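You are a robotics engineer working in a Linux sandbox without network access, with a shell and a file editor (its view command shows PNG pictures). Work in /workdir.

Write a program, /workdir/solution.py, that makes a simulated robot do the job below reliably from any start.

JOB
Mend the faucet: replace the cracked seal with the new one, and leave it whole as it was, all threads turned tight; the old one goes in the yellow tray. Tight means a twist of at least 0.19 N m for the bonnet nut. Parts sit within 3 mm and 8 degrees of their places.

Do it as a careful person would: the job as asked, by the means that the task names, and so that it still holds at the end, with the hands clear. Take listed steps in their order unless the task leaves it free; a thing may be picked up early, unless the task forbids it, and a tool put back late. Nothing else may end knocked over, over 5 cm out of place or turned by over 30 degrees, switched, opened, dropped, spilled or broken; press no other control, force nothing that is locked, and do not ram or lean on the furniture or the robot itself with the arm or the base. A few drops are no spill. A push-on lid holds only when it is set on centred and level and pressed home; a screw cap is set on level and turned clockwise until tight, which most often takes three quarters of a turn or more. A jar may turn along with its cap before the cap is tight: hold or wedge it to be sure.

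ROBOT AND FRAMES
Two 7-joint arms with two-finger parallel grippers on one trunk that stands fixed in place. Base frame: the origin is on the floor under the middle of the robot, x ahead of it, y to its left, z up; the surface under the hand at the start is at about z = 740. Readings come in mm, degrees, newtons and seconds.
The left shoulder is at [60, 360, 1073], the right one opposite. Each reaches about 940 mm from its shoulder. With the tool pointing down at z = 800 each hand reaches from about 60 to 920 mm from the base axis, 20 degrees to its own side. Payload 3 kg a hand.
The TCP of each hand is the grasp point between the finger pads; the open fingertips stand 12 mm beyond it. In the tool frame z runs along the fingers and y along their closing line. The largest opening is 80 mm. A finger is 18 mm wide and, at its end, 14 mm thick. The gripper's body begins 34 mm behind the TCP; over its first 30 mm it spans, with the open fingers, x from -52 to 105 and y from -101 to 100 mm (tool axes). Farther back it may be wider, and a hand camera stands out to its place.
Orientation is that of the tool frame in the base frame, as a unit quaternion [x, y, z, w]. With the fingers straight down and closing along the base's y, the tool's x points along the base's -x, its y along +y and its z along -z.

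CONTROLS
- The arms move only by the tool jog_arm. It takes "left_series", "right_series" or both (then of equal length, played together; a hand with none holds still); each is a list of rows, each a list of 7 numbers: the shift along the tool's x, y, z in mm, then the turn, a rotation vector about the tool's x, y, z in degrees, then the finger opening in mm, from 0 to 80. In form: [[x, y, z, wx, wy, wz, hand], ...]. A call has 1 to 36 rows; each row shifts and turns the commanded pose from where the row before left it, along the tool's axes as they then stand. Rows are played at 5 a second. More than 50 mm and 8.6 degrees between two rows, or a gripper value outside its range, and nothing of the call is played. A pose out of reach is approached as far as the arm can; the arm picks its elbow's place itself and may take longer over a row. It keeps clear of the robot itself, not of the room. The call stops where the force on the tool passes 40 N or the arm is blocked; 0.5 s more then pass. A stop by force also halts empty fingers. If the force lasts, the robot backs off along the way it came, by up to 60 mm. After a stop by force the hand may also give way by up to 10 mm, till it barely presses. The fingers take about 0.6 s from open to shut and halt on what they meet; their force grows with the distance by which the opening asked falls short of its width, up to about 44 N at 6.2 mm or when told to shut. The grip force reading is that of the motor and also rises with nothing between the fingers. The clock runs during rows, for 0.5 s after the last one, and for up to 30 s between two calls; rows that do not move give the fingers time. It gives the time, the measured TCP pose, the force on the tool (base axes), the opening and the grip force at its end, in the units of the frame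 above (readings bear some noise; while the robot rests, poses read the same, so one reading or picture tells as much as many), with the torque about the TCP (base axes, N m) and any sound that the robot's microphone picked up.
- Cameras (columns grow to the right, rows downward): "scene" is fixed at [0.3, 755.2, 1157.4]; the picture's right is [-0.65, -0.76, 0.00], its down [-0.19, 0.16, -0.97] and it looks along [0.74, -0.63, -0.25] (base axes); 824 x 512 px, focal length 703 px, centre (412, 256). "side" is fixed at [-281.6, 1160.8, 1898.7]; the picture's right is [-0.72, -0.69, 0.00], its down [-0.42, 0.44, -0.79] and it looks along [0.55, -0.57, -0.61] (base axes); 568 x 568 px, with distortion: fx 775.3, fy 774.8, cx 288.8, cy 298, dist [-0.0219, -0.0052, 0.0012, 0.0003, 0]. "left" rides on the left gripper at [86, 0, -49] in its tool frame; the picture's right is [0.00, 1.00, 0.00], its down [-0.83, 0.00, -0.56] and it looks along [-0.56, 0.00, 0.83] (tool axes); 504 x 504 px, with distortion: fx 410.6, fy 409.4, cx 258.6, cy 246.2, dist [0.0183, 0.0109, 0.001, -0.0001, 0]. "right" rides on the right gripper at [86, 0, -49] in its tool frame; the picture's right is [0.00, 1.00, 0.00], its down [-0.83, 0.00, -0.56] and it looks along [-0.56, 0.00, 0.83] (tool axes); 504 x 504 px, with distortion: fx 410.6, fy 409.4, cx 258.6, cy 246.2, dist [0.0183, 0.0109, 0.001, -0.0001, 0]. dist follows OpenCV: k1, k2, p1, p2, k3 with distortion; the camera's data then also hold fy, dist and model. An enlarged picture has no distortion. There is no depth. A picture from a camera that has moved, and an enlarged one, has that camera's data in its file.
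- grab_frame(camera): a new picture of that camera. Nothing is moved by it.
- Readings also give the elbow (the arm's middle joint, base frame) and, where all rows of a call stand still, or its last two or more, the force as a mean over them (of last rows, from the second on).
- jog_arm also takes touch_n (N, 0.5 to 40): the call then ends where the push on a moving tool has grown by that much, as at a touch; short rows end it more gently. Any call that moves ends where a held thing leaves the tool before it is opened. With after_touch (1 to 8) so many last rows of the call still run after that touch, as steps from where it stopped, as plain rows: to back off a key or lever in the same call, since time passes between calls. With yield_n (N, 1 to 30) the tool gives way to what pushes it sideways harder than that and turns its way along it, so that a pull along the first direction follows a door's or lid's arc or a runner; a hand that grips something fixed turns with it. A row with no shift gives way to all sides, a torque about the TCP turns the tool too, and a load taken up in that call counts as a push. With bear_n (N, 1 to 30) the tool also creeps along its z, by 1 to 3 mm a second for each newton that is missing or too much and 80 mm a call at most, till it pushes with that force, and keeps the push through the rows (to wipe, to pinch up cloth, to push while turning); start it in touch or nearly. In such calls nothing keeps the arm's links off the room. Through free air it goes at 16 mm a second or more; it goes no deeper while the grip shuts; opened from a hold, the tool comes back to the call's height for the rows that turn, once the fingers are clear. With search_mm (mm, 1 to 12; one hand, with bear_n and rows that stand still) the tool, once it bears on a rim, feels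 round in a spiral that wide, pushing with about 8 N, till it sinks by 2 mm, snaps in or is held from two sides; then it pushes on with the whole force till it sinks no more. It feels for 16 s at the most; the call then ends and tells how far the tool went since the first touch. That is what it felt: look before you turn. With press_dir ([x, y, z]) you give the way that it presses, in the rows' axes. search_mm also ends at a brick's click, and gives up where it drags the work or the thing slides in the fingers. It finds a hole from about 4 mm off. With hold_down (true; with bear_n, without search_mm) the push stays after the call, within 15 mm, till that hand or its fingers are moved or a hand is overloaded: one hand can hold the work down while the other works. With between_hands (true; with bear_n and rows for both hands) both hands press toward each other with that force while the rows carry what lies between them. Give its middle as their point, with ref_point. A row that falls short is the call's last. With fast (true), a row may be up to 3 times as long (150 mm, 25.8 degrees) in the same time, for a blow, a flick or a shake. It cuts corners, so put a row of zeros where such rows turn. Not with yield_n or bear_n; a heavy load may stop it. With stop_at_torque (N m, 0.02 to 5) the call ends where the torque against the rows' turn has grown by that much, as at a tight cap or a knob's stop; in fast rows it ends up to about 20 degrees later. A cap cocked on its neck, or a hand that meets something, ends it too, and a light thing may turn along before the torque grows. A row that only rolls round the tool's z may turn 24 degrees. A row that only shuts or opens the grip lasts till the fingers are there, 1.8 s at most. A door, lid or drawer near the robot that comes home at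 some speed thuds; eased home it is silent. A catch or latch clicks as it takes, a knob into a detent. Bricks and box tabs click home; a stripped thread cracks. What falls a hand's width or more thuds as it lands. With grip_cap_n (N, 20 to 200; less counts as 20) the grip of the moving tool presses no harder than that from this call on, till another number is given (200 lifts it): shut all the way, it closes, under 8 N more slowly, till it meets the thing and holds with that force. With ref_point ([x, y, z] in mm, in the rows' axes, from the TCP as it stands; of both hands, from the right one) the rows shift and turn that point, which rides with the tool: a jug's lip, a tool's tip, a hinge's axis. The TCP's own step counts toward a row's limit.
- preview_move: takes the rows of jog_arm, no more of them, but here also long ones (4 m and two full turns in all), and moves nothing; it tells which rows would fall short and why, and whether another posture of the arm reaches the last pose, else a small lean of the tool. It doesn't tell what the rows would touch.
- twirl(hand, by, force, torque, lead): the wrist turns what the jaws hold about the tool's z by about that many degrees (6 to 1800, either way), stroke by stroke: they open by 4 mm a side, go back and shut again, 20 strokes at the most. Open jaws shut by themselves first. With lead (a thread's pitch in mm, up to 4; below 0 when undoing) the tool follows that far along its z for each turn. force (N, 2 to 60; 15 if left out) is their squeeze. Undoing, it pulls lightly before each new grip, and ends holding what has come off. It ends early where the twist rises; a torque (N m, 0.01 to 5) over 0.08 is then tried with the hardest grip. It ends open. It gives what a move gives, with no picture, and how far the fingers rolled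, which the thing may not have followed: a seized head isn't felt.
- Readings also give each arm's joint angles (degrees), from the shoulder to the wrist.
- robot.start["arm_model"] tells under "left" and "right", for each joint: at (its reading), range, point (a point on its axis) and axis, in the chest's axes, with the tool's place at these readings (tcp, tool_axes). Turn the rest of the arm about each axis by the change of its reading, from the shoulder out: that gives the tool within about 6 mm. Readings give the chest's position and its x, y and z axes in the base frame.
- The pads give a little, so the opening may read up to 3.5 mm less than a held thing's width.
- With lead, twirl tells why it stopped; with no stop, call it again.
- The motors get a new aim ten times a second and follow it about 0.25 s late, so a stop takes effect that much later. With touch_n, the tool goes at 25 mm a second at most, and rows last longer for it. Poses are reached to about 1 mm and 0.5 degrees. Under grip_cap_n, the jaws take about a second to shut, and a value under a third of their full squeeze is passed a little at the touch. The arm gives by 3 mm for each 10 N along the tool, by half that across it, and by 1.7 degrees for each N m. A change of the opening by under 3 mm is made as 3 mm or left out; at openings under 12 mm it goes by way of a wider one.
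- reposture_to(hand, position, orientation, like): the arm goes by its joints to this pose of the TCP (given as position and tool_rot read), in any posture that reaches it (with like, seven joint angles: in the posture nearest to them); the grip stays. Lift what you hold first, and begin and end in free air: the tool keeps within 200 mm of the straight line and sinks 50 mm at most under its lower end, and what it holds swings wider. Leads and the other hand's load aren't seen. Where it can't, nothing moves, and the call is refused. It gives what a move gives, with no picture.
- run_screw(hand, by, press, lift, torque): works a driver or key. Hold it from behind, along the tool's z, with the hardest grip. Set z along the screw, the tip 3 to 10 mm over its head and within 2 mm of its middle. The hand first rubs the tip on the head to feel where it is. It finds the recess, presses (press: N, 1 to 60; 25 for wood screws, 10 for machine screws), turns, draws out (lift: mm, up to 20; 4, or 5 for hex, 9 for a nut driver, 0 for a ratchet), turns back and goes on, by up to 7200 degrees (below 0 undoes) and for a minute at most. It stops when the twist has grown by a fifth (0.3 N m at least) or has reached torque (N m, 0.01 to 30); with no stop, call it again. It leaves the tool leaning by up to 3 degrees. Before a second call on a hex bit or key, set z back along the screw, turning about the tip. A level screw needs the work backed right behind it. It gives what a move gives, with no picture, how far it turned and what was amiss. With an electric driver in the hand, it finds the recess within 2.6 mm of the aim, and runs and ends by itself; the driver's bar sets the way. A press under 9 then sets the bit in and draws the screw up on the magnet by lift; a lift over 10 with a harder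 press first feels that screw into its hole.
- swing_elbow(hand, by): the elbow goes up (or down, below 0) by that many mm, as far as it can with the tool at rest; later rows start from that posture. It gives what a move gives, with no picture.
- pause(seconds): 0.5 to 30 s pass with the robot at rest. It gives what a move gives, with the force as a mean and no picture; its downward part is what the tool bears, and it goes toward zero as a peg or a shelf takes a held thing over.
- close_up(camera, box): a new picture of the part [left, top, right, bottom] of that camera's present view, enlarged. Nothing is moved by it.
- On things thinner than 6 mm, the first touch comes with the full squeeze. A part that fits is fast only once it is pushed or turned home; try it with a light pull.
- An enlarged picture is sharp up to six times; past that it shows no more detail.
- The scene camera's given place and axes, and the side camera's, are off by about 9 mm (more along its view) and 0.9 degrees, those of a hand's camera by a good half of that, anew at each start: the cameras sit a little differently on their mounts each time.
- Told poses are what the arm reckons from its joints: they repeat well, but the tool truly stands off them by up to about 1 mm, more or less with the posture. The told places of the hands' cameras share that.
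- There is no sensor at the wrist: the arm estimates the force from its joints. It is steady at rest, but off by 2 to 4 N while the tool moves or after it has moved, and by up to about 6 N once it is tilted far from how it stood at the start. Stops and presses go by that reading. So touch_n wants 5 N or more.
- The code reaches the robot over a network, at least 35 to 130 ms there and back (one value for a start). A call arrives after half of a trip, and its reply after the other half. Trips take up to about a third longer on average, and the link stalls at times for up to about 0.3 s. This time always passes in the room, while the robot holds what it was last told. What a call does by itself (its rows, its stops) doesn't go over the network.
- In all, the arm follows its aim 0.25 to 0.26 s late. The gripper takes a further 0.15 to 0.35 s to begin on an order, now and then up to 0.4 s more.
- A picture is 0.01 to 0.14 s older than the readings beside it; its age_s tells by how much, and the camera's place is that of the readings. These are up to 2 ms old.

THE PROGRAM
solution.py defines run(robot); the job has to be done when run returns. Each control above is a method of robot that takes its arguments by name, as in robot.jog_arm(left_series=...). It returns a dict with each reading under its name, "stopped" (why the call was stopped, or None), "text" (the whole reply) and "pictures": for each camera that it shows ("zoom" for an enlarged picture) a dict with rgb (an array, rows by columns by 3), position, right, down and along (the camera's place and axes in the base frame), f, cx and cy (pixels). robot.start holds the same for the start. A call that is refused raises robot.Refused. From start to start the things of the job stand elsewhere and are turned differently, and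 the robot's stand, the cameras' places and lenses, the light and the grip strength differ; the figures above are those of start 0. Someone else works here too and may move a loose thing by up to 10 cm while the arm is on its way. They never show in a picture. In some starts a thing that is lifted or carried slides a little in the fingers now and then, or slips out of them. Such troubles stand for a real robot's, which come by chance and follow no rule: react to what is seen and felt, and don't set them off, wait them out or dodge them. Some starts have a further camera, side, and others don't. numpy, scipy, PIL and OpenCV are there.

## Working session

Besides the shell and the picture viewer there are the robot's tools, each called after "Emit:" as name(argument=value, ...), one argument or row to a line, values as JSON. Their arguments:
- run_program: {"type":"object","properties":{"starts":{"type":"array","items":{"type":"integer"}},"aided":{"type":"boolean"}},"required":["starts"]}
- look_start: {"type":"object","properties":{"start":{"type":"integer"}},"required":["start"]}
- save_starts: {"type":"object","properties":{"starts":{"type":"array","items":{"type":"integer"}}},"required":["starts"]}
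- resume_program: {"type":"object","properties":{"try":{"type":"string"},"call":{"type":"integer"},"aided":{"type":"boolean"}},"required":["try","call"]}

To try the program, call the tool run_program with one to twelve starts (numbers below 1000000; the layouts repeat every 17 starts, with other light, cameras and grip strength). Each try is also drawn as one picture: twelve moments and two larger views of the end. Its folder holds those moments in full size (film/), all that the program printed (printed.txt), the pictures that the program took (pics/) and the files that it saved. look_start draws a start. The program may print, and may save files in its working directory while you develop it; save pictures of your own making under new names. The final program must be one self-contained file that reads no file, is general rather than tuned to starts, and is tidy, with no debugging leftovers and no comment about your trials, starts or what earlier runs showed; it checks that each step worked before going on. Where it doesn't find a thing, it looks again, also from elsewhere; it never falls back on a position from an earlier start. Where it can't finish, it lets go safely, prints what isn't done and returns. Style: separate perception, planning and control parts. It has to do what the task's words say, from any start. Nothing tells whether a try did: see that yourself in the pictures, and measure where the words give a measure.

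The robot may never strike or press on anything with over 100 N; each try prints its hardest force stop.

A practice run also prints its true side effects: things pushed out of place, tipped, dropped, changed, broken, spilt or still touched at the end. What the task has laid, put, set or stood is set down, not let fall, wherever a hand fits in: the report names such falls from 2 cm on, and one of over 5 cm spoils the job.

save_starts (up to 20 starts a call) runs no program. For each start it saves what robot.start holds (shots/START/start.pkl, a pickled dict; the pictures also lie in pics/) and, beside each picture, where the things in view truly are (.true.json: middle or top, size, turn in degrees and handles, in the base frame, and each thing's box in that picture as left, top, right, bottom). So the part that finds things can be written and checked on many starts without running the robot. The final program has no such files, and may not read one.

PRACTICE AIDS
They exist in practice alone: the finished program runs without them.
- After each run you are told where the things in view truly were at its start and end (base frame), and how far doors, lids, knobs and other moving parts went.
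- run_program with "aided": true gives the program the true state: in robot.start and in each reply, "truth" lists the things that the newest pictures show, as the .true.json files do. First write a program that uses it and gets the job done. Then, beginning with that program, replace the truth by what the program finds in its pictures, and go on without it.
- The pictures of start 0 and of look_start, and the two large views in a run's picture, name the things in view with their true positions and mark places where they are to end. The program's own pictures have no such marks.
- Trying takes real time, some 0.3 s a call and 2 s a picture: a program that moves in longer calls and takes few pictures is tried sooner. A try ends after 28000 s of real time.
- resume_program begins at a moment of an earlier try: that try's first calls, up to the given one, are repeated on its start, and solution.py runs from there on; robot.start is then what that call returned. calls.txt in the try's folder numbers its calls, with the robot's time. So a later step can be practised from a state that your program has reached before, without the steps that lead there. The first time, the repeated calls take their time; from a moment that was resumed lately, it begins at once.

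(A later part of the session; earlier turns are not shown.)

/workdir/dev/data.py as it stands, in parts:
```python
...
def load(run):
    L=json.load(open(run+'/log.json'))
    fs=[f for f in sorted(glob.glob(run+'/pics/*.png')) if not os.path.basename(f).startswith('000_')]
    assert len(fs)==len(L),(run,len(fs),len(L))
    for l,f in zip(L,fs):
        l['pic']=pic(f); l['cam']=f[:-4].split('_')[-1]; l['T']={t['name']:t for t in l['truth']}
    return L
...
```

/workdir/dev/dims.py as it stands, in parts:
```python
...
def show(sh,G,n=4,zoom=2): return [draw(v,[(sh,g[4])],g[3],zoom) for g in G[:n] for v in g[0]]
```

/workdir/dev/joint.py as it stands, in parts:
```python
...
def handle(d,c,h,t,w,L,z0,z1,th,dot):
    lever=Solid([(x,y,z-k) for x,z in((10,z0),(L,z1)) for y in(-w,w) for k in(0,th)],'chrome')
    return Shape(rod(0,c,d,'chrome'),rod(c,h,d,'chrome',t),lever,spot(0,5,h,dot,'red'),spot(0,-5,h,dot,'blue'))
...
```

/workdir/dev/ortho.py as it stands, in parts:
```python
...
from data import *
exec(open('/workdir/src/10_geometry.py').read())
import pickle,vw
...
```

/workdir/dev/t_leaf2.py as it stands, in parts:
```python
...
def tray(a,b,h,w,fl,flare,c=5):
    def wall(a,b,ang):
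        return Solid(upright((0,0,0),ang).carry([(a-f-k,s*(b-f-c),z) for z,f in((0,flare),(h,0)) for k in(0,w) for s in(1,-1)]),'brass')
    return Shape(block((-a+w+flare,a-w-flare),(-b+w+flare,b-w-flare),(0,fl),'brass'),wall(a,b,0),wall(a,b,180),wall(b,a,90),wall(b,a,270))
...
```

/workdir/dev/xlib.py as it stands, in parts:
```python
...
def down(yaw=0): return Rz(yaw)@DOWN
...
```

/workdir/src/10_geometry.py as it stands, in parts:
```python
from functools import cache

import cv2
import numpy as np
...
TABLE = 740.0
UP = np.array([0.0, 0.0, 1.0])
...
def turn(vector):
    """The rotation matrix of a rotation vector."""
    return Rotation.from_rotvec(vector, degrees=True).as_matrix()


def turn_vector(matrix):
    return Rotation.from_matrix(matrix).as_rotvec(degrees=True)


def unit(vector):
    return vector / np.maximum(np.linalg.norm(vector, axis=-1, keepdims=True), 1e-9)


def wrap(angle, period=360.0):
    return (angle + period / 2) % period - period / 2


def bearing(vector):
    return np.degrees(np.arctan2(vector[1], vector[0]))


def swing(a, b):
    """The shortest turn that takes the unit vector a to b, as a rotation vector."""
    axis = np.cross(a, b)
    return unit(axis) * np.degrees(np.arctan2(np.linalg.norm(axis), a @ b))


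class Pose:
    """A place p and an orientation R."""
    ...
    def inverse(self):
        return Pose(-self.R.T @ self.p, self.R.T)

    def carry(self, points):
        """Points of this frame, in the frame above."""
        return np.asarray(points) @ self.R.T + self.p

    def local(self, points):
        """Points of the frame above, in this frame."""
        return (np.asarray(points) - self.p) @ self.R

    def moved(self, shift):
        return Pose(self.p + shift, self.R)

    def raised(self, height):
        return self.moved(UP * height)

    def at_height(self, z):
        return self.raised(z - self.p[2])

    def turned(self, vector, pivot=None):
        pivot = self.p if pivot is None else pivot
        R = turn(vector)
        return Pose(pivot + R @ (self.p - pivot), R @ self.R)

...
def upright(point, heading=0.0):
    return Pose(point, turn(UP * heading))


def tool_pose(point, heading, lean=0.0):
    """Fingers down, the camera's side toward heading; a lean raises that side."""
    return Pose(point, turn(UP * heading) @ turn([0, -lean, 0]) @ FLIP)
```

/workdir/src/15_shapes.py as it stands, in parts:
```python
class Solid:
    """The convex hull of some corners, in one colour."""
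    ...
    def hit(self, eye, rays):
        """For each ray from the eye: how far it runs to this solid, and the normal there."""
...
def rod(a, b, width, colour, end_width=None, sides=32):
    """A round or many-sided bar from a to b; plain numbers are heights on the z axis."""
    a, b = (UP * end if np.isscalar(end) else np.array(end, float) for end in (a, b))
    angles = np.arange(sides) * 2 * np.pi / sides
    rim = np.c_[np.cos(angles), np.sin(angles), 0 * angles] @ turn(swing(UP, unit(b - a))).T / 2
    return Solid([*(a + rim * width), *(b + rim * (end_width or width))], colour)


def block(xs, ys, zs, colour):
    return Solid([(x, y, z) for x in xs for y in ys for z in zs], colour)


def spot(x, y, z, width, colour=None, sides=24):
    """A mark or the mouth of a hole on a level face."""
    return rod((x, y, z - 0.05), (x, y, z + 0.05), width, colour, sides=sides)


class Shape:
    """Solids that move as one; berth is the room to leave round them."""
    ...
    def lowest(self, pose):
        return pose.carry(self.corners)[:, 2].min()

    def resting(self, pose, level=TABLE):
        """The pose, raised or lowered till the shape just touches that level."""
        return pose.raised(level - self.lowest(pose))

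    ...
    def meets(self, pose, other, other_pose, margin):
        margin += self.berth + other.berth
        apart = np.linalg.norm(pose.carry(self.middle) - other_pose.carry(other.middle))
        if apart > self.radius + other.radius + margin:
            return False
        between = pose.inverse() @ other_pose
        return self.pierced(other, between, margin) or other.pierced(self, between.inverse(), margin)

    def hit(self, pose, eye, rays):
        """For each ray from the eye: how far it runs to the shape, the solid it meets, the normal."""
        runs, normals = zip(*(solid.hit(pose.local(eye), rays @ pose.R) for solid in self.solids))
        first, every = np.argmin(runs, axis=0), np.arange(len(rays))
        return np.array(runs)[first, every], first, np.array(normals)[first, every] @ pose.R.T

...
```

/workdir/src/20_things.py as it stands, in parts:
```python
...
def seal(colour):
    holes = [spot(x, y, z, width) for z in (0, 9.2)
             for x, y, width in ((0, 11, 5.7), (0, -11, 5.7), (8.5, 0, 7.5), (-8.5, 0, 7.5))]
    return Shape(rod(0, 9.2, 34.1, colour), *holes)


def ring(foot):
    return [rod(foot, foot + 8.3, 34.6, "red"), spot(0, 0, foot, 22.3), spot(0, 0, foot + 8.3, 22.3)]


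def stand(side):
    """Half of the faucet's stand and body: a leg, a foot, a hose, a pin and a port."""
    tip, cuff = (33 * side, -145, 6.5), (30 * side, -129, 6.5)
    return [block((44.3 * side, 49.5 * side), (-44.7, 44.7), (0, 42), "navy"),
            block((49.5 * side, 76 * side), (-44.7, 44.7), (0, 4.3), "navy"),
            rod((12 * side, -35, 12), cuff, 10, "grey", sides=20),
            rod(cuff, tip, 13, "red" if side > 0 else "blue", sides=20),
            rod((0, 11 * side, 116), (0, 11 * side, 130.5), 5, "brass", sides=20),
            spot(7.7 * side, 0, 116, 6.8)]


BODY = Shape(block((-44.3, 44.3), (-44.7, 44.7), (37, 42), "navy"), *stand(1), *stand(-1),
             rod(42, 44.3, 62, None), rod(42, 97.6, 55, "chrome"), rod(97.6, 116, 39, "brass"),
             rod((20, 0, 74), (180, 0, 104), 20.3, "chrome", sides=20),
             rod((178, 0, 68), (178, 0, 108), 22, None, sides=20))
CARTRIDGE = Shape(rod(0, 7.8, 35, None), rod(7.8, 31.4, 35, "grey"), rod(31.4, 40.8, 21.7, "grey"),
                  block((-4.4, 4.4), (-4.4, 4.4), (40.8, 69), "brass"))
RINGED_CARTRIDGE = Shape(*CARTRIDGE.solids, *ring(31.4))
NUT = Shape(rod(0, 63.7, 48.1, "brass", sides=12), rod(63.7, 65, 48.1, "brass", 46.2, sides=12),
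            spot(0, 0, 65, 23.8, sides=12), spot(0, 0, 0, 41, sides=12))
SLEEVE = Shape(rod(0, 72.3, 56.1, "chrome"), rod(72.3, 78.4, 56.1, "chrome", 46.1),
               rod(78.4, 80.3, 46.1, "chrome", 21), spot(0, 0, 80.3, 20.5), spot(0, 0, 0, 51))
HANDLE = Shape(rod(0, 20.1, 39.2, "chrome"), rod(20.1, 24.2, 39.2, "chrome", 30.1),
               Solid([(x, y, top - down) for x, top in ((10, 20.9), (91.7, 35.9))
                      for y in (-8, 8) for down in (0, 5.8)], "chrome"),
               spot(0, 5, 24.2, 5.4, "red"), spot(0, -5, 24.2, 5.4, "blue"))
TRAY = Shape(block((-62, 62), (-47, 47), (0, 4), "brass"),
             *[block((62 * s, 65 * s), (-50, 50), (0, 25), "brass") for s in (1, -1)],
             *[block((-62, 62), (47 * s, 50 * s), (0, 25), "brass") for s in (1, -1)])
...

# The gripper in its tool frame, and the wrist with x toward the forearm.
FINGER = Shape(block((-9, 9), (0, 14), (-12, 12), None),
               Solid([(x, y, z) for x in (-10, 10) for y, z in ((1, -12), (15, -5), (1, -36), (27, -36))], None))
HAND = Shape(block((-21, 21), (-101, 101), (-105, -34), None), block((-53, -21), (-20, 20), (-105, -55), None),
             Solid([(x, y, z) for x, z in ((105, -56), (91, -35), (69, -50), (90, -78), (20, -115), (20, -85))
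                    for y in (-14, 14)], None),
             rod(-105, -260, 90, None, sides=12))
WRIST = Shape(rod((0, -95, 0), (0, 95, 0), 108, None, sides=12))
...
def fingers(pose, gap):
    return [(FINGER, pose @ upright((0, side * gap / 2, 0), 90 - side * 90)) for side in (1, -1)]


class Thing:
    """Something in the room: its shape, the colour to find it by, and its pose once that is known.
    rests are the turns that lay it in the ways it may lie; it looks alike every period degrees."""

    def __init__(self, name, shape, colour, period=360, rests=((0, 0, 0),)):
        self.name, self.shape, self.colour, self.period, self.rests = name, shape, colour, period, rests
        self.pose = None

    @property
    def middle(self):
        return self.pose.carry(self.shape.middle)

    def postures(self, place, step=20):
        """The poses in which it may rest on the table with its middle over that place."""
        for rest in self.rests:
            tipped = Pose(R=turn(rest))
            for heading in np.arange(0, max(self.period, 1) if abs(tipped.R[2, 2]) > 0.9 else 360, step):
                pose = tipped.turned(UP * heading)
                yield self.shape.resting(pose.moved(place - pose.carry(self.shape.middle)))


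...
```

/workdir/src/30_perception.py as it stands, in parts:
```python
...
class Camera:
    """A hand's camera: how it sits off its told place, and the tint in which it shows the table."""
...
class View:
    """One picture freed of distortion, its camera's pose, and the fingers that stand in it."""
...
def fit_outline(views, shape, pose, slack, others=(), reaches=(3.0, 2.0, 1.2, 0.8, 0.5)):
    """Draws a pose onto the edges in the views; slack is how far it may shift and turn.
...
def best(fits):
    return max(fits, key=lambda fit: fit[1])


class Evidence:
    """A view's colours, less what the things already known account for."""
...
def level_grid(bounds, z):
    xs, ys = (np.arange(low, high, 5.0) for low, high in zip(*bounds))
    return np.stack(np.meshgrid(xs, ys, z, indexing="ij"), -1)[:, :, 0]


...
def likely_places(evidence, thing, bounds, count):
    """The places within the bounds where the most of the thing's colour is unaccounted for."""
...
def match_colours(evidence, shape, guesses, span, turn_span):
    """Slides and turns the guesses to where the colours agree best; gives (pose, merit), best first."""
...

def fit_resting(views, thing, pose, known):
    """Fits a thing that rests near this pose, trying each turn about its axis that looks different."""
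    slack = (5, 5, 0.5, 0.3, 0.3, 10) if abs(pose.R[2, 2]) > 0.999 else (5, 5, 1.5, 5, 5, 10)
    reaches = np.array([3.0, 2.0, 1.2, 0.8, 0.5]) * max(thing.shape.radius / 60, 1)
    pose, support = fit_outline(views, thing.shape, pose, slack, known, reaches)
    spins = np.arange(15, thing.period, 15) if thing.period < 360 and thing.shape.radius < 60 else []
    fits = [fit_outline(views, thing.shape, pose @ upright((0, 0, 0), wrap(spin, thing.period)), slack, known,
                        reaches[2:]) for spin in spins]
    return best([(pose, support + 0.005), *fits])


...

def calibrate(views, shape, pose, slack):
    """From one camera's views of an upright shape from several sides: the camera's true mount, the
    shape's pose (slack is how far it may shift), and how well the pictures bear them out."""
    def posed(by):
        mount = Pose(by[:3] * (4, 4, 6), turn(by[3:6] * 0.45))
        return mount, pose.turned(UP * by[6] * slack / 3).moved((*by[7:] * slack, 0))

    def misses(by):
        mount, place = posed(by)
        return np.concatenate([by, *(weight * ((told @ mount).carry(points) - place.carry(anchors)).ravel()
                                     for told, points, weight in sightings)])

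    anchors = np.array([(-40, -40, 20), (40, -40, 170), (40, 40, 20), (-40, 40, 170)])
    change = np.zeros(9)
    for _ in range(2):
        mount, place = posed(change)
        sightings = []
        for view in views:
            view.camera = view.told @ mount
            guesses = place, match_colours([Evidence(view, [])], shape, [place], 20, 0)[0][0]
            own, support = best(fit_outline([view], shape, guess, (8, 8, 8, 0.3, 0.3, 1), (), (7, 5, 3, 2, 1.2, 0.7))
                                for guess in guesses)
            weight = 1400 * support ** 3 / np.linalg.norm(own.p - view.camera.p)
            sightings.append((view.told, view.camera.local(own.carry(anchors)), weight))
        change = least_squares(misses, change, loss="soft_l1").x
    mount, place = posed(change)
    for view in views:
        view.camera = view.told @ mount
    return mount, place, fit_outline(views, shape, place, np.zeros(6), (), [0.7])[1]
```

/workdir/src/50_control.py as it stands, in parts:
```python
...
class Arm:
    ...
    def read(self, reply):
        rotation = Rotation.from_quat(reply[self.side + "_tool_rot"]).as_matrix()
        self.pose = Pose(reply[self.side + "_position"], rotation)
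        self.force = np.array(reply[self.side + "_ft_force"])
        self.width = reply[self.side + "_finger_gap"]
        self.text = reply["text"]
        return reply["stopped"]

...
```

```bash
cd /workdir; python3 - <<'E'
s=open('src/20_things.py').read()
a=s.index("BODY = Shape"); b=s.index("CARTRIDGE = Shape")
s=s[:s.index("def stand(side):")]+'''def stand(side):
    """Half of the faucet's stand: a leg, a foot and a hose."""
    tip, cuff = (33 * side, -145, 6.5), (30 * side, -129, 6.5)
    return [block((44.3 * side, 49.5 * side), (-44.7, 44.7), (0, 42), "navy"),
            block((49.5 * side, 76 * side), (-44.7, 44.7), (0, 4.3), "navy"),
            rod((12 * side, -35, 12), cuff, 10, "grey", sides=20),
            rod(cuff, tip, 13, "red" if side > 0 else "blue", sides=20)]


def tray_wall(far, half, heading):
    corners = [(far - inward - flare, side * (half - flare - 5), z)
               for z, flare in ((0, 4), (23, 0)) for inward in (0, 1.5) for side in (1, -1)]
    return Solid(upright((0, 0, 0), heading).carry(corners), "brass")


SEAT = Shape(rod(97.6, 116, 39, "brass"), spot(7.7, 0, 116, 6.8), spot(-7.7, 0, 116, 6.8),
             *[rod((0, y, 116), (0, y, 130.5), 5, "brass", sides=20) for y in (11, -11)])
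BODY = Shape(block((-44.3, 44.3), (-44.7, 44.7), (37, 42), "navy"), *stand(1), *stand(-1),
             rod(42, 44.3, 62, None), rod(42, 97.6, 55, "chrome"), *SEAT.solids,
             rod((20, 0, 74), (180, 0, 104), 20.3, "chrome", sides=20),
             rod((178, 0, 68), (178, 0, 108), 22, None, sides=20))
'''+s[b:]
a=s.index("TRAY = Shape"); b=s.index("# The gripper in its tool frame")
s=s[:a]+'''TRAY = Shape(block((-61, 61), (-46, 46), (0, 4.5), "brass"), tray_wall(66, 51, 0), tray_wall(66, 51, 180),
             tray_wall(51, 66, 90), tray_wall(51, 66, 270), berth=2)
LEAFLET = Shape(Solid([(x + back, y, z) for x, z in ((-96, 0), (52, 265))
                       for y in (-210, 210) for back in (0, 2)], "grey"),
                block((-94, 96), (-210, 210), (0, 2), "grey"), berth=10)

'''+s[b:]
a=s.index("class Thing:")
s=s[:a]+'''STANDING, LYING, INVERTED = (0, 0, 0), (0, 90, 0), (180, 0, 0)


class Thing:
    """Something in the room: its shape, the colour to find it by, and its pose once that is known.
    rests are the turns that lay it in the ways it may lie; it looks alike every period degrees."""

    def __init__(self, name, shape, colour, period=360, rests=(STANDING,)):
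        self.name, self.shape, self.colour, self.period, self.rests = name, shape, colour, period, rests
        self.pose = None

    @property
    def middle(self):
        return self.pose.carry(self.shape.middle)

    def postures(self, place):
        """The poses in which it may rest on the table with its middle over that place."""
        for rest in self.rests:
            tipped = Pose(R=turn(rest))
            for heading in np.arange(0, self.period if abs(tipped.R[2, 2]) > 0.9 else 360, 20):
                pose = tipped.turned(UP * heading)
                yield self.shape.resting(pose.moved(place - pose.carry(self.shape.middle)))

    def spun(self, pose):
        """The pose turned about its axis in those ways that only small marks tell apart."""
        spins = np.arange(15, self.period, 15) if self.period < 360 and self.shape.radius < 60 else []
        return [pose @ upright((0, 0, 0), wrap(spin, self.period)) for spin in spins]


class Part(Thing):
    """A part of the faucet. seat is the height of its foot when fitted, and it fits alike every key
    degrees. grips are the heights on it where the fingers may take it, the usual one first; it is
    width wide there, and the fingers are told to close to squeeze."""

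    def __init__(self, *looks, seat, grips, width, squeeze=0.0, key=None):
        super().__init__(*looks)
        self.seat, self.grips, self.width, self.squeeze = Pose(UP * seat), grips, width, squeeze
        self.key = key or self.period
        self.fitted, self.lost_near = False, None

    def lose(self, place):
        self.pose, self.fitted, self.lost_near = None, False, place


class Bench:
    """What is known of the table and of all that stands on it."""

    def __init__(self):
        any_way = STANDING, LYING, INVERTED
        on_edge = [turn_vector(turn((0, 7, 0)) @ turn((angle, 0, 0))) for angle in (90, -90)]
        on_its_back = turn_vector(turn((0, -6, 0)) @ turn(INVERTED))
        self.faucet = Thing("faucet", BODY, "navy")
        self.tray = Thing("tray", TRAY, "brass", 180)
        self.leaflet = Thing("leaflet", LEAFLET, "grey")
        self.old_seal = Part("cracked seal", seal("brown"), "brown", 180, seat=116, grips=[14], width=34, squeeze=31)
        self.new_seal = Part("new seal", seal("blue"), "blue", 180, seat=116, grips=[13.5], width=34, squeeze=32)
        self.cartridge = Part("cartridge", RINGED_CARTRIDGE, "brass", 90, any_way[:2],
                              seat=125, grips=[38, 33], width=35, key=360)
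        self.ring = Part("ring", Shape(*ring(0)), "red", 1, seat=156.4, grips=[13.5], width=34.6, squeeze=32)
        self.nut = Part("nut", NUT, "brass", 30, any_way, seat=104, grips=[59, 47, 32, 18], width=48)
        self.sleeve = Part("sleeve", SLEEVE, "grey", 1, any_way, seat=98, grips=[75.5, 62, 40, 18], width=56)
        self.handle = Part("handle", HANDLE, "grey", 360, [STANDING, *on_edge, on_its_back],
                           seat=181, grips=[15], width=39)
        self.handle.seat = Pose((-0.3, 0, 180.4), turn((0, 4, 0)))
        self.parts = [self.old_seal, self.new_seal, self.cartridge, self.ring, self.nut, self.sleeve, self.handle]
        self.bounds, self.walls = None, []

    def enclose(self, bounds):
        """Notes the table's bounds; a wall may stand at each of its sides but the robot's."""
        (_, right), (far, left) = self.bounds = bounds
        spans = [((far - 20, far + 300), (right, left)),
                 ((-500, far), (right - 300, right + 10)), ((-500, far), (left - 10, left + 300))]
        self.walls = [(Shape(block(xs, ys, (0, 2000), "grey"), berth=15), Pose()) for xs, ys in spans]

    def fit(self, part):
        part.pose, part.fitted, part.lost_near = self.faucet.pose @ part.seat, True, None

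    def known(self, but=None):
        """The shape and pose of everything whose place is known."""
        things = [self.faucet, self.tray, self.leaflet, *self.parts]
        return self.walls + [(thing.shape, thing.pose) for thing in things
                             if thing.pose is not None and thing is not but]

    def in_tray(self, part):
        return (np.abs(self.tray.pose.local(part.middle)) < (50, 35, 18)).all()
'''
open('src/20_things.py','w').write(s)

s=open('src/30_perception.py').read()
a=s.index("def fit_resting"); b=s.index("def calibrate")
s=s[:a]+'''def fit_thing(views, thing, guesses, slack, known):
    """The best fit of a thing from any of the guesses, turned about its axis as its marks show."""
    reaches = np.array([4.0, 2.5, 1.5, 0.9, 0.5]) * max(thing.shape.radius / 80, 1)
    pose, support = best(fit_outline(views, thing.shape, guess, slack, known, reaches) for guess in guesses)
    spins = [fit_outline(views, thing.shape, spun, slack, known, reaches[2:]) for spun in thing.spun(pose)]
    return best([(pose, support + 0.005), *spins])


def fit_resting(evidence, thing, guesses):
    """Fits a thing that rests near one of the guesses, and scores it by its edges and its colours."""
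    slack = (5, 5, 0.5, 0.3, 0.3, 10) if abs(guesses[0].R[2, 2]) > 0.999 else (5, 5, 1.5, 5, 5, 10)
    pose, support = fit_thing([item.view for item in evidence], thing, guesses, slack, evidence[0].known)
    merit = sum(item.merit(thing.shape, pose, np.zeros((1, 3)))[0] for item in evidence)
    return pose, support * min(merit, 1.0)


def identify(views, thing, known, bounds):
    """Where within the bounds the thing most likely rests, and its score there."""
    evidence = [Evidence(view, known) for view in views]
    guesses = [pose for place in likely_places(evidence, thing, bounds, 3) for pose in thing.postures(place)]
    matches = match_colours(evidence, thing.shape, guesses, min(0.8 * thing.shape.radius, 120), 20)
    return best([(None, 0.0), *(fit_resting(evidence, thing, [pose]) for pose, _ in matches)])


def track(view, thing, known):
    """The pose and score of a thing that should rest about where it was seen or put."""
    evidence = [Evidence(view, known)]
    nearby, _ = match_colours(evidence, thing.shape, [thing.pose], 14, 8)[0]
    return fit_resting(evidence, thing, [thing.pose, nearby])


def fit_stacked(view, part, seat, known):
    """The pose and score of a part that should be on its seat, but may stand proud of it."""
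    guesses = [seat.raised(height) for height in (0, 4, 8, 13)]
    return fit_thing([view], part, guesses, (0.5, 0.5, 3, 2, 2, 6), known)


def fit_held(view, part, pose, known):
    """The pose and score of a part that should be in the fingers, but may have slid in them."""
    guesses = [pose.raised(height) for height in (0, -4)]
    return best(fit_outline([view], part.shape, guess, (2, 2, 2, 3, 3, 5), known) for guess in guesses)


'''+s[b:]
open('src/30_perception.py','w').write(s)
E
cat > src/40_planning.py <<'E'


# ------------------------------------------------------------------ planning

HOVER = 45.0
LEANS = (0, 20, 35, -20, 45, -30, 52, -38, -45, 60)


def viewpoint(target, heading, distance, lean=0.0):
    """The tool pose whose camera has the target in the middle of its picture."""
    pose = tool_pose(target, heading, lean)
    return pose.moved(-pose.R @ (CAMERA + distance * np.array([-0.56, 0, 0.83])))


def backed(pose, distance=HOVER):
    return pose @ Pose((0, 0, -distance))


def fanned(step):
    """Turns from none to a half turn, to either side by turns."""
    return sorted(np.arange(step - 180, 181, step), key=abs)


class Reach:
    """One arm's build: the tool poses it can take, and the straight ways between them."""

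    UPPER_ARM, FOREARM, STRETCH = 327.0, 393.0, 714.0

    def __init__(self, start, side):
        chest = Pose(start["chest position"], np.transpose(start["chest axes"]))
        self.shoulder = chest.carry(start["arm_model"][side]["point"][0])
        self.inward = 1.0 if side == "right" else -1.0
        self.rest = tool_pose(self.shoulder + (420, 30 * self.inward, 175), 180, 14)

    def middle_heading(self, point):
        return bearing(point - self.shoulder) + 180 + 45 * self.inward

    def angles(self, pose):
        """The tool's heading, counted within the wrist's range, and its lean as a rotation vector."""
        lean, middle = swing(-UP, pose.R[:, 2]), self.middle_heading(pose.p)
        return middle + wrap(bearing(turn(-lean) @ pose.R[:, 0]) - middle), lean

    def joints(self, pose):
        """The wrist's frame and the elbow's place, with the elbow up."""
        along, flange = pose.R[:, 2], pose.carry((0, 0, -207))
        elbow = self.shoulder
        for _ in range(2):
            across = unit(np.cross(along, elbow - flange))
            wrist = flange + 88 * np.cross(across, along)
            span = np.linalg.norm(wrist - self.shoulder)
            outward = unit(wrist - self.shoulder)
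            out = min((span ** 2 + self.UPPER_ARM ** 2 - self.FOREARM ** 2) / (2 * span), self.UPPER_ARM)
            elbow = (self.shoulder + out * outward
                     + np.sqrt(max(self.UPPER_ARM ** 2 - out ** 2, 0)) * unit(UP - outward * outward[2]))
        return Pose(wrist, np.transpose([np.cross(across, along), across, along])), elbow

    def limbs(self, pose, gap):
        """The shapes and poses of the arm at that tool pose; None if it cannot take the pose."""
        if (np.linalg.norm(pose.carry((0, 0, -207)) - self.shoulder) > self.STRETCH + 88
                or HAND.lowest(pose) < TABLE + 4):
            return None
        wrist, elbow = self.joints(pose)
        if (not 230 < np.linalg.norm(wrist.p - self.shoulder) < self.STRETCH
                or abs(self.angles(pose)[0] - self.middle_heading(pose.p)) > 158):
            return None
        bulge = wrist @ Pose((0, 35 * self.inward, 0))
        limbs = [*fingers(pose, gap), (HAND, pose), (WRIST, bulge),
                 (FOREARM, Pose(bulge.p, turn(swing(UP, unit(elbow - bulge.p)))))]
        return limbs if min(shape.lowest(place) for shape, place in limbs) > TABLE + 0.5 else None

    def path(self, corners, step, turn_step=7.0):
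        """Poses along straight legs through the corners, easing in and out of each leg."""
        poses = []
        for a, b in zip(corners, corners[1:]):
            (heading_a, lean_a), (heading_b, lean_b) = self.angles(a), self.angles(b)
            rows = max(np.linalg.norm(b.p - a.p) / step,
                       (abs(heading_b - heading_a) + np.linalg.norm(lean_b - lean_a)) / turn_step)
            shares = np.ones(int(np.ceil(rows + 1e-6)) + (rows > 1))
            shares[[0, -1]] = 0.5
            for s in np.cumsum(shares) / shares.sum():
                level = tool_pose(a.p + s * (b.p - a.p), heading_a + s * (heading_b - heading_a))
                poses.append(level.turned(lean_a + s * (lean_b - lean_a)))
        return poses


class Planner:
    """Chooses one arm's ways, viewpoints, grasps and places, with the other arm at rest.
    A load is a part and its pose in the tool's frame."""

    def __init__(self, bench, reach, other):
        self.bench, self.reach = bench, reach
        self.other_arm = other.limbs(other.rest, 80)

    def free(self, pose, gap, load=None, margin=1.5):
        """Whether the arm can take the pose with itself and its load clear of all else."""
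        limbs = self.reach.limbs(pose, gap)
        if limbs is None:
            return False
        part, held = load or (None, None)
        limbs += [(part.shape, pose @ held)] if load else []
        obstacles = self.bench.known(but=part) + self.other_arm
        return not any(shape.meets(place, *obstacle, margin) for shape, place in limbs for obstacle in obstacles)

    def clear_of(self, pose, gap, load):
        """The nearest pose with room round it: straight up with a load, straight back without one."""
        way = UP if load else -pose.R[:, 2]
        poses = (pose.moved(way * distance) for distance in range(0, 130, 4))
        return next((pose for pose in poses if self.free(pose, gap, load, 7)), pose.moved(way * HOVER))

    def route(self, start, goal, gap, load):
        """The corners of a short, low way to the goal that keeps its distance; None if there is none."""
        @cache
        def leg(a, b):
            for pose in self.reach.path([a, b], 16.0, 9.0)[::-1]:
                room = min(np.linalg.norm(pose.p - end.p) for end in (start, goal))
                if load and load[0].shape.lowest(pose @ load[1]) < TABLE + min(room / 3, 15) - 2:
                    return False
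                if not self.free(pose, gap, load, min(room / 4 - 1, 15)):
                    return False
            return True

        def exits(end):
            back = backed(end, 70)
            return [[], [back], *([end.raised(rise)] for rise in rises),
                    *([back, back.raised(rise)] for rise in rises if end.R[2, 2] > -0.99)]

        def length(corners):
            return np.linalg.norm(np.diff([corner.p for corner in corners], axis=0), axis=1).sum()

        rises = (20, 45, 75, 110, 150, 200, 260, 330)
        arrivals = exits(goal)
        ways = [[start, *out, *into[::-1], goal] for out in exits(start) for into in arrivals]
        ways += [[start, *out, self.reach.rest, *into[::-1], goal] for out in exits(start) for into in arrivals]
        return next((way[1:] for way in sorted(ways, key=length) if all(map(leg, way, way[1:]))), None)

    def viewpoints(self, target, distance, sides, leans=(15, 0, -15), but=None):
        """Free poses with an open sight of the target; sides are counted from the shoulder's."""
        for lean, side in product(leans, sides):
            pose = viewpoint(target, bearing(self.reach.shoulder - target) + side, distance, lean)
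            eye = pose.carry(CAMERA)
            runs = (shape.hit(place, eye, unit(target - eye)[None])[0][0] for shape, place in self.bench.known(but))
            if self.free(pose, 80, margin=20) and min(runs) > distance - 60:
                yield pose

    def opening(self, part, pose, grasp):
        """An opening with which the hand gets to and from the grasp of the part at that pose."""
        for gap in (min(part.width + 22, 80), part.width + 11):
            if (all(self.free(backed(grasp, back), gap, (part, backed(grasp, back).inverse() @ pose.raised(999)))
                    for back in (0, HOVER / 2, HOVER)) and not HAND.meets(grasp, part.shape, pose, 1.5)):
                return gap
        return None

    def grasps(self, part, pose, plain=False):
        """The free grasps of a part at that pose, with their openings, the easiest first.
        A plain one is such as fitting it takes: from straight above, and square to its key."""
        axis = pose.R[:, 2]
        if plain:
            headings = pose.heading + np.arange(0, 360, max(part.key, 15) * (axis[2] > 0.98) or np.inf)
            headings = headings[:len(headings) * int(axis[2] > 0.98)]
        elif abs(axis[2]) < 0.7:
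            headings = bearing(axis) + np.array([0, 180])
        else:
            headings = pose.heading + np.arange(0, 360, 180 if part.period == 360 else 15)
        headings = sorted(headings, key=lambda heading: abs(wrap(heading - self.bench.faucet.pose.heading)))
        for height, lean, heading in product(part.grips[:1] if plain else part.grips, [0] if plain else LEANS, headings):
            grasp = tool_pose(pose.carry(UP * height), heading, lean)
            grasp = grasp.raised(max(TABLE + 1.4 - FINGER.lowest(grasp), 0))
            gap = self.opening(part, pose, grasp)
            if gap:
                yield grasp, gap
E
echo
```

```text
(no output)
```

```bash
cd /workdir; python3 - <<'E'
s=open('src/40_planning.py').read()
a=s.index("    def free(self, pose, gap, load=None"); b=s.index("    def clear_of")
s=s[:a]+'''    def free(self, pose, gap, load=None, margin=1.5, but=None):
        """Whether the arm can take the pose with itself and its load clear of all else."""
        limbs = self.reach.limbs(pose, gap)
        if limbs is None:
            return False
        limbs += [(load[0].shape, pose @ load[1])] if load else []
        obstacles = self.bench.known(but) + self.other_arm
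        return not any(shape.meets(place, *obstacle, margin) for shape, place in limbs for obstacle in obstacles)

'''+s[b:]
a=s.index("    def opening(")
s=s[:a]+'''    def opening(self, part, pose, grasp):
        """An opening with which the hand gets to and from that grasp of the part at that pose."""
        if not HAND.meets(grasp, part.shape, pose, 1.5):
            for gap in (min(part.width + 22, 80), part.width + 11):
                if all(self.free(backed(grasp, back), gap, but=part) for back in (0, HOVER / 2, HOVER)):
                    return gap
        return None

    def grasps(self, part, pose, plain=False):
        """The free grasps of a part at that pose, each with its opening, the easiest first.
        A plain one is such as fitting takes: from straight above, and square to the part's key."""
        axis = pose.R[:, 2]
        if plain and axis[2] < 0.98:
            return
        if abs(axis[2]) < 0.7:
            headings = bearing(axis) + fanned(180)
        else:
            headings = pose.heading + np.arange(0, 360, max(part.key, 15) if plain else 180 if part.period == 360 else 15)
        headings = sorted(headings, key=lambda heading: abs(wrap(heading - self.bench.faucet.pose.heading)))
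        for height, lean in [(part.grips[0], 0)] if plain else product(part.grips, LEANS):
            for heading in headings:
                grasp = tool_pose(pose.carry(UP * height), heading, lean)
                grasp = grasp.raised(max(TABLE + 1.4 - FINGER.lowest(grasp), 0))
                gap = self.opening(part, pose, grasp)
                if gap:
                    yield grasp, gap

    def placing(self, load, orientation, spot):
        """The tool pose, so turned, that rests the load on the spot, with the opening to leave it by."""
        part, held = load
        tool = Pose(R=orientation)
        tool = tool.moved(spot - (tool @ held).carry(part.shape.middle))
        tool = tool.raised(spot[2] - min(part.shape.lowest(tool @ held), FINGER.lowest(tool) - 1.4))
        lifted = tool.raised(4)
        gap = self.free(lifted, part.width, load, but=part) and self.opening(part, lifted @ held, lifted)
        return (tool, gap) if gap else None

    def spots(self, part, taker):
        """Clear places on the table, those near the faucet and handy for the arms first."""
        def room(spot):
            return min(-cv2.pointPolygonTest(outline, spot[:2], True) for outline in outlines)

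        def cost(spot):
            distances = np.linalg.norm(spot - [self.bench.faucet.pose.p, self.reach.shoulder, taker.reach.shoulder], axis=1)
            return distances @ (1, 0.3, 0.3) + 6 * max(115 - room(spot), 0)

        outlines = [cv2.convexHull(np.float32(pose.carry(shape.corners)[:, :2])) for shape, pose in self.bench.known(part)]
        grid = level_grid(self.bench.bounds + [(120, 0), (0, 0)], TABLE)[::6, ::6].reshape(-1, 3)
        return sorted((spot for spot in grid if room(spot) > 70), key=cost)[:40]

    def parking(self, load, heading, taker, standing=True):
        """A placing on the table from which the taker has a plain grasp; or one that lays the load down."""
        part, held = load
        for spot, side in product(self.spots(part, taker), fanned(45)):
            level = tool_pose(spot, heading + side)
            axis = level.R @ held.R[:, 2]
            tip = swing(axis, UP if standing else unit(axis * (1, 1, 0)))
            if np.linalg.norm(tip) > max(LEANS) + 5:
                return None
            placing = self.placing(load, turn(tip) @ level.R, spot)
            if placing and (not standing or any(taker.grasps(part, placing[0] @ held, plain=True))):
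                return placing
        return None

    def discarding(self, load):
        """A placing in the tray, as level and as near its middle as the arm can reach."""
        shifts = sorted(product((0, 28, -28), (0, 14, -14), [4.5]), key=np.linalg.norm)
        for lean, shift, side in product((0, 15, -15, 28, 40), shifts, fanned(20)):
            spot = self.bench.tray.pose.carry(shift)
            level = tool_pose(spot, bearing(self.reach.shoulder - spot) + side, lean)
            placing = self.placing(load, level.R, spot)
            if placing and self.reach.limbs(placing[0].moved(12 * unit(spot - self.reach.shoulder)), placing[1]):
                return placing
        return None

    def seating(self, load):
        """The tool pose that has the load on its seat, turned as it fits."""
        (part, held), faucet = load, self.bench.faucet.pose
        seat = upright(faucet.carry(UP * part.seat.p[2]), faucet.heading)
        askew = wrap((seat @ held.inverse()).heading - faucet.heading)
        return seat.turned(UP * (wrap(askew, part.key) - askew)) @ held.inverse()
'''
open('src/40_planning.py','w').write(s)
s=open('src/10_geometry.py').read()
s=s.replace("from functools import cache\n","from functools import cache\nfrom itertools import product\n")
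open('src/10_geometry.py','w').write(s)
s=open('src/20_things.py').read()
s=s.replace("FINGER = Shape(","CAMERA = np.array([86.0, 0.0, -49.0])\nFINGER = Shape(")
open('src/20_things.py','w').write(s)
E
cat > src/50_control.py <<'E'


# ------------------------------------------------------------------- control

class Trouble(Exception):
    """A step went otherwise than planned; looking again and retrying may mend it."""


class Arm:
    """One arm and its camera. It keeps the pose last commanded (aim) beside the measured one (pose)."""

    def __init__(self, robot, side, planner):
        self.robot, self.side, self.plan, self.reach = robot, side, planner, planner.reach
        self.camera, self.load, self.gap = Camera(), None, 80.0
        self.read(robot.start)
        self.aim = self.pose

    def read(self, reply):
        rotation = Rotation.from_quat(reply[self.side + "_tool_rot"]).as_matrix()
        self.pose = Pose(reply[self.side + "_position"], rotation)
        self.width = reply[self.side + "_finger_gap"]
        return reply["stopped"]

    def look(self):
        picture = self.robot.grab_frame(camera=self.side)["pictures"][self.side]
        return View(picture, self.camera, fingers(self.pose, self.width))

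    def play(self, poses, **options):
        """Goes through the poses, one row each; returns why it stopped early, if it did."""
        for first in range(0, len(poses), 36):
            goals = poses[first:first + 36]
            steps = [a.inverse() @ b for a, b in zip([self.aim, *goals], goals)]
            rows = [[*step.p.tolist(), *turn_vector(step.R).tolist(), float(self.gap)] for step in steps]
            stopped = self.read(self.robot.jog_arm(**{self.side + "_series": rows}, **options))
            self.aim = self.pose if stopped else goals[-1]
            if stopped:
                return stopped
        return None

    def move(self, *goals, step=35.0):
        """Moves through free air, and lets the aim follow what the arm then measures."""
        poses = self.reach.path([self.aim, *goals], step)
        stopped = self.play(poses)
        if stopped:
            raise Trouble(stopped)
        miss, twist = self.pose.p - self.aim.p, turn_vector(self.pose.R @ self.aim.R.T)
        if np.linalg.norm(miss) > 6 or np.linalg.norm(twist) > 3:
            self.aim = self.pose
            raise Trouble("the arm fell short of its goal")
        self.aim = self.aim.turned(0.3 * twist).moved(miss * (0.8 if len(poses) * step > 80 else 0.3))

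    def feel(self, goal, force, step=3.0):
        """Moves straight to the goal till it touches; returns whether it did."""
        stopped = self.play(self.reach.path([self.aim, goal], step), touch_n=force)
        if stopped and "left the tool" in stopped:
            raise Trouble(stopped)
        return bool(stopped)

    def grip(self, gap):
        """Drives the fingers to an opening and returns the one they come to."""
        self.gap = gap
        for _ in range(2):
            if not self.play([self.aim] * 2):
                break
        return self.width

    def twirl(self, **options):
        stopped = self.read(self.robot.twirl(hand=self.side, **options))
        self.aim, self.gap = self.pose, min(self.width, 80.0)
        return stopped or ""

    def withdraw(self):
        """Gets the hand, and what it holds, out from between things."""
        if not self.plan.free(self.aim, self.width, self.load, 4):
            self.move(self.plan.clear_of(self.aim, self.width, self.load), step=15)

    def travel(self, goal, gap=None):
        """Goes to the goal round whatever is in the way; an empty hand opens to gap meanwhile."""
        self.withdraw()
        self.gap = gap or self.gap
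        way = self.plan.route(self.aim, goal, self.width if self.load else max(self.gap, self.width), self.load)
        if way is None:
            raise Trouble(f"the {self.side} hand has no free way to its goal")
        self.move(*way, step=25 if self.load else 35)
E
cat > src/60_skills.py <<'E'


class Skills:
    """Looking for things, taking them and setting them down, each with its checks."""

    SEEN, HELD = 0.25, 0.35

    def __init__(self, robot):
        self.robot, self.bench = robot, Bench()
        left, right = Reach(robot.start, "left"), Reach(robot.start, "right")
        self.left = Arm(robot, "left", Planner(self.bench, left, right))
        self.right = Arm(robot, "right", Planner(self.bench, right, left))
        self.arms, self.busy = (self.left, self.right), None

    def go(self, arm, goal, gap=None):
        """Sends one arm to the goal, with the other at rest."""
        if self.busy not in (None, arm):
            self.busy.travel(self.busy.reach.rest, 80)
        self.busy = arm
        arm.travel(goal, gap)

    def look_from(self, arm, pose):
        self.go(arm, pose, 80)
        return arm.look()

    def lookouts(self):
        """High poses from which the hands together see the whole table, then lower ones at a slant."""
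        middle = (self.left.reach.rest.p + self.right.reach.rest.p) / 2
        yield self.right, self.right.reach.rest
        yield self.left, self.left.reach.rest
        yield self.left, tool_pose(middle + (80, 40, 0), 180, 14)
        for side, (ahead, across) in product((0, 70, -70), product((-60, 300), (120, -120, 380, -380))):
            target = Pose(middle + (ahead, across, 0)).at_height(TABLE).p
            arm = self.left if across > 0 else self.right
            for pose in islice(arm.plan.viewpoints(target, 520, [side]), 1):
                yield arm, pose

    def close_look(self, thing, target, count=1):
        """Views of the target from near by, from as many sides."""
        poses = ((arm, pose) for distance in (230, 330) for arm in self.arms
                 for pose in arm.plan.viewpoints(target, distance, fanned(60), but=thing))
        return [self.look_from(arm, pose) for arm, pose in islice(poses, count)]

    def find(self, thing, near=None):
        """Searches for a thing, first near a place, then all over; a close look has to bear it out."""
        def views():
            yield from self.close_look(thing, Pose(near).at_height(TABLE).p) if near is not None else ()
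            yield from (self.look_from(arm, pose) for arm, pose in self.lookouts())

        thing.pose = None
        for view in views():
            pose, score = identify([view], thing, self.bench.known(), self.bench.bounds + [(-80, 0), (0, 0)])
            if score > self.SEEN / 2:
                place = pose.carry(thing.shape.middle)
                close = self.close_look(thing, place, 2) or [view]
                pose, score = identify(close, thing, self.bench.known(), place[:2] + [(-60, -60), (60, 60)])
                if score > self.SEEN * 1.3:
                    thing.pose = pose
                    return
        raise Trouble(f"the {thing.name} is nowhere to be seen")

    def measure(self, arm, part):
        """Looks at a part from where the hand is; returns by how much its known place had to change."""
        known, before = self.bench.known(but=part), part.pose
        if part.fitted:
            pose, score = fit_stacked(arm.look(), part, self.bench.faucet.pose @ part.seat, known)
        else:
            pose, score = track(arm.look(), part, known)
        if score < self.SEEN:
            part.lose(part.middle)
            raise Trouble(f"the {part.name} is not where it should be")
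        part.pose = pose
        return np.linalg.norm(pose.p - before.p)

    def check_hold(self, arm):
        """Looks how the part now sits in the fingers; returns the view."""
        (part, held), view = arm.load, arm.look()
        pose, score = fit_held(view, part, arm.pose @ held, self.bench.known())
        if score < self.HELD or arm.width < part.width - 6:
            raise Trouble(f"the {part.name} is not in the fingers as it should be")
        arm.load = part, arm.pose.inverse() @ pose
        return view

    def reach_for(self, arm, part, choose):
        """Brings the open fingers round a part; choose gives the grasp for its present pose.
        A loose part has to be seen twice in the same place, since someone may be moving it."""
        looks = 0
        while True:
            grasp, gap = choose() or (None, None)
            if grasp is None or looks > 5:
                raise Trouble(f"the {part.name} offers no steady grasp")
            there = (np.linalg.norm(backed(grasp).p - arm.aim.p) < 3
                     and np.linalg.norm(turn_vector(grasp.R @ arm.aim.R.T)) < 3)
            self.go(arm, backed(grasp), gap)
            if there and looks and (part.fitted or looks > 1) and shift < 1.5:
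                break
            shift, looks = self.measure(arm, part), looks + 1
        if arm.feel(grasp, 8, step=5):
            raise Trouble(f"the fingers touched something on their way to the {part.name}")

    def take(self, arm, part):
        """Closes the fingers on the part and eases it off what it rests or sticks on."""
        held = arm.pose.inverse() @ part.pose
        if abs(arm.grip(part.squeeze) - part.width + 1) > 4:
            arm.grip(min(part.width + 22, 80))
            raise Trouble(f"the fingers did not close on the {part.name}")
        arm.load = part, held.moved((0, -held.carry(UP * part.grips[-1])[1], 0))
        part.pose, part.fitted = None, False
        stopped = arm.play(arm.reach.path([arm.aim, arm.aim.raised(16)], 2))
        if stopped:
            raise Trouble(stopped)
        self.check_hold(arm)

    def let_go(self, arm, gap):
        """Opens the fingers, backs off and looks where the part has come to rest."""
        part, held = arm.load
        part.pose, arm.load, arm.aim = arm.pose @ held, None, arm.pose
        if not part.fitted:
            part.pose = part.shape.resting(squared(part.pose), TABLE + 4.5 * self.bench.in_tray(part))
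        arm.grip(gap)
        arm.move(backed(arm.aim), step=12)
        self.measure(arm, part)

    def set_down(self, arm, choose, check=None):
        """Lowers the load till it touches and lets go; choose gives the placing for the present hold."""
        part = arm.load[0]
        for _ in range(4):
            tool, gap = choose() or (None, None)
            if tool is None:
                break
            if np.linalg.norm(tool.raised(30).p - arm.aim.p) < 6:
                arm.move(tool.raised(10), step=8)
                if arm.feel(tool.raised(-5), 6, step=2) and arm.pose.p[2] > tool.p[2] + 6:
                    raise Trouble(f"something is under the {part.name}")
                return self.let_go(arm, gap)
            self.go(arm, tool.raised(30))
            view = self.check_hold(arm)
            if check:
                check(view)
        raise Trouble(f"there is no place for the {part.name}")
E
echo
```

```text
(no output)
```

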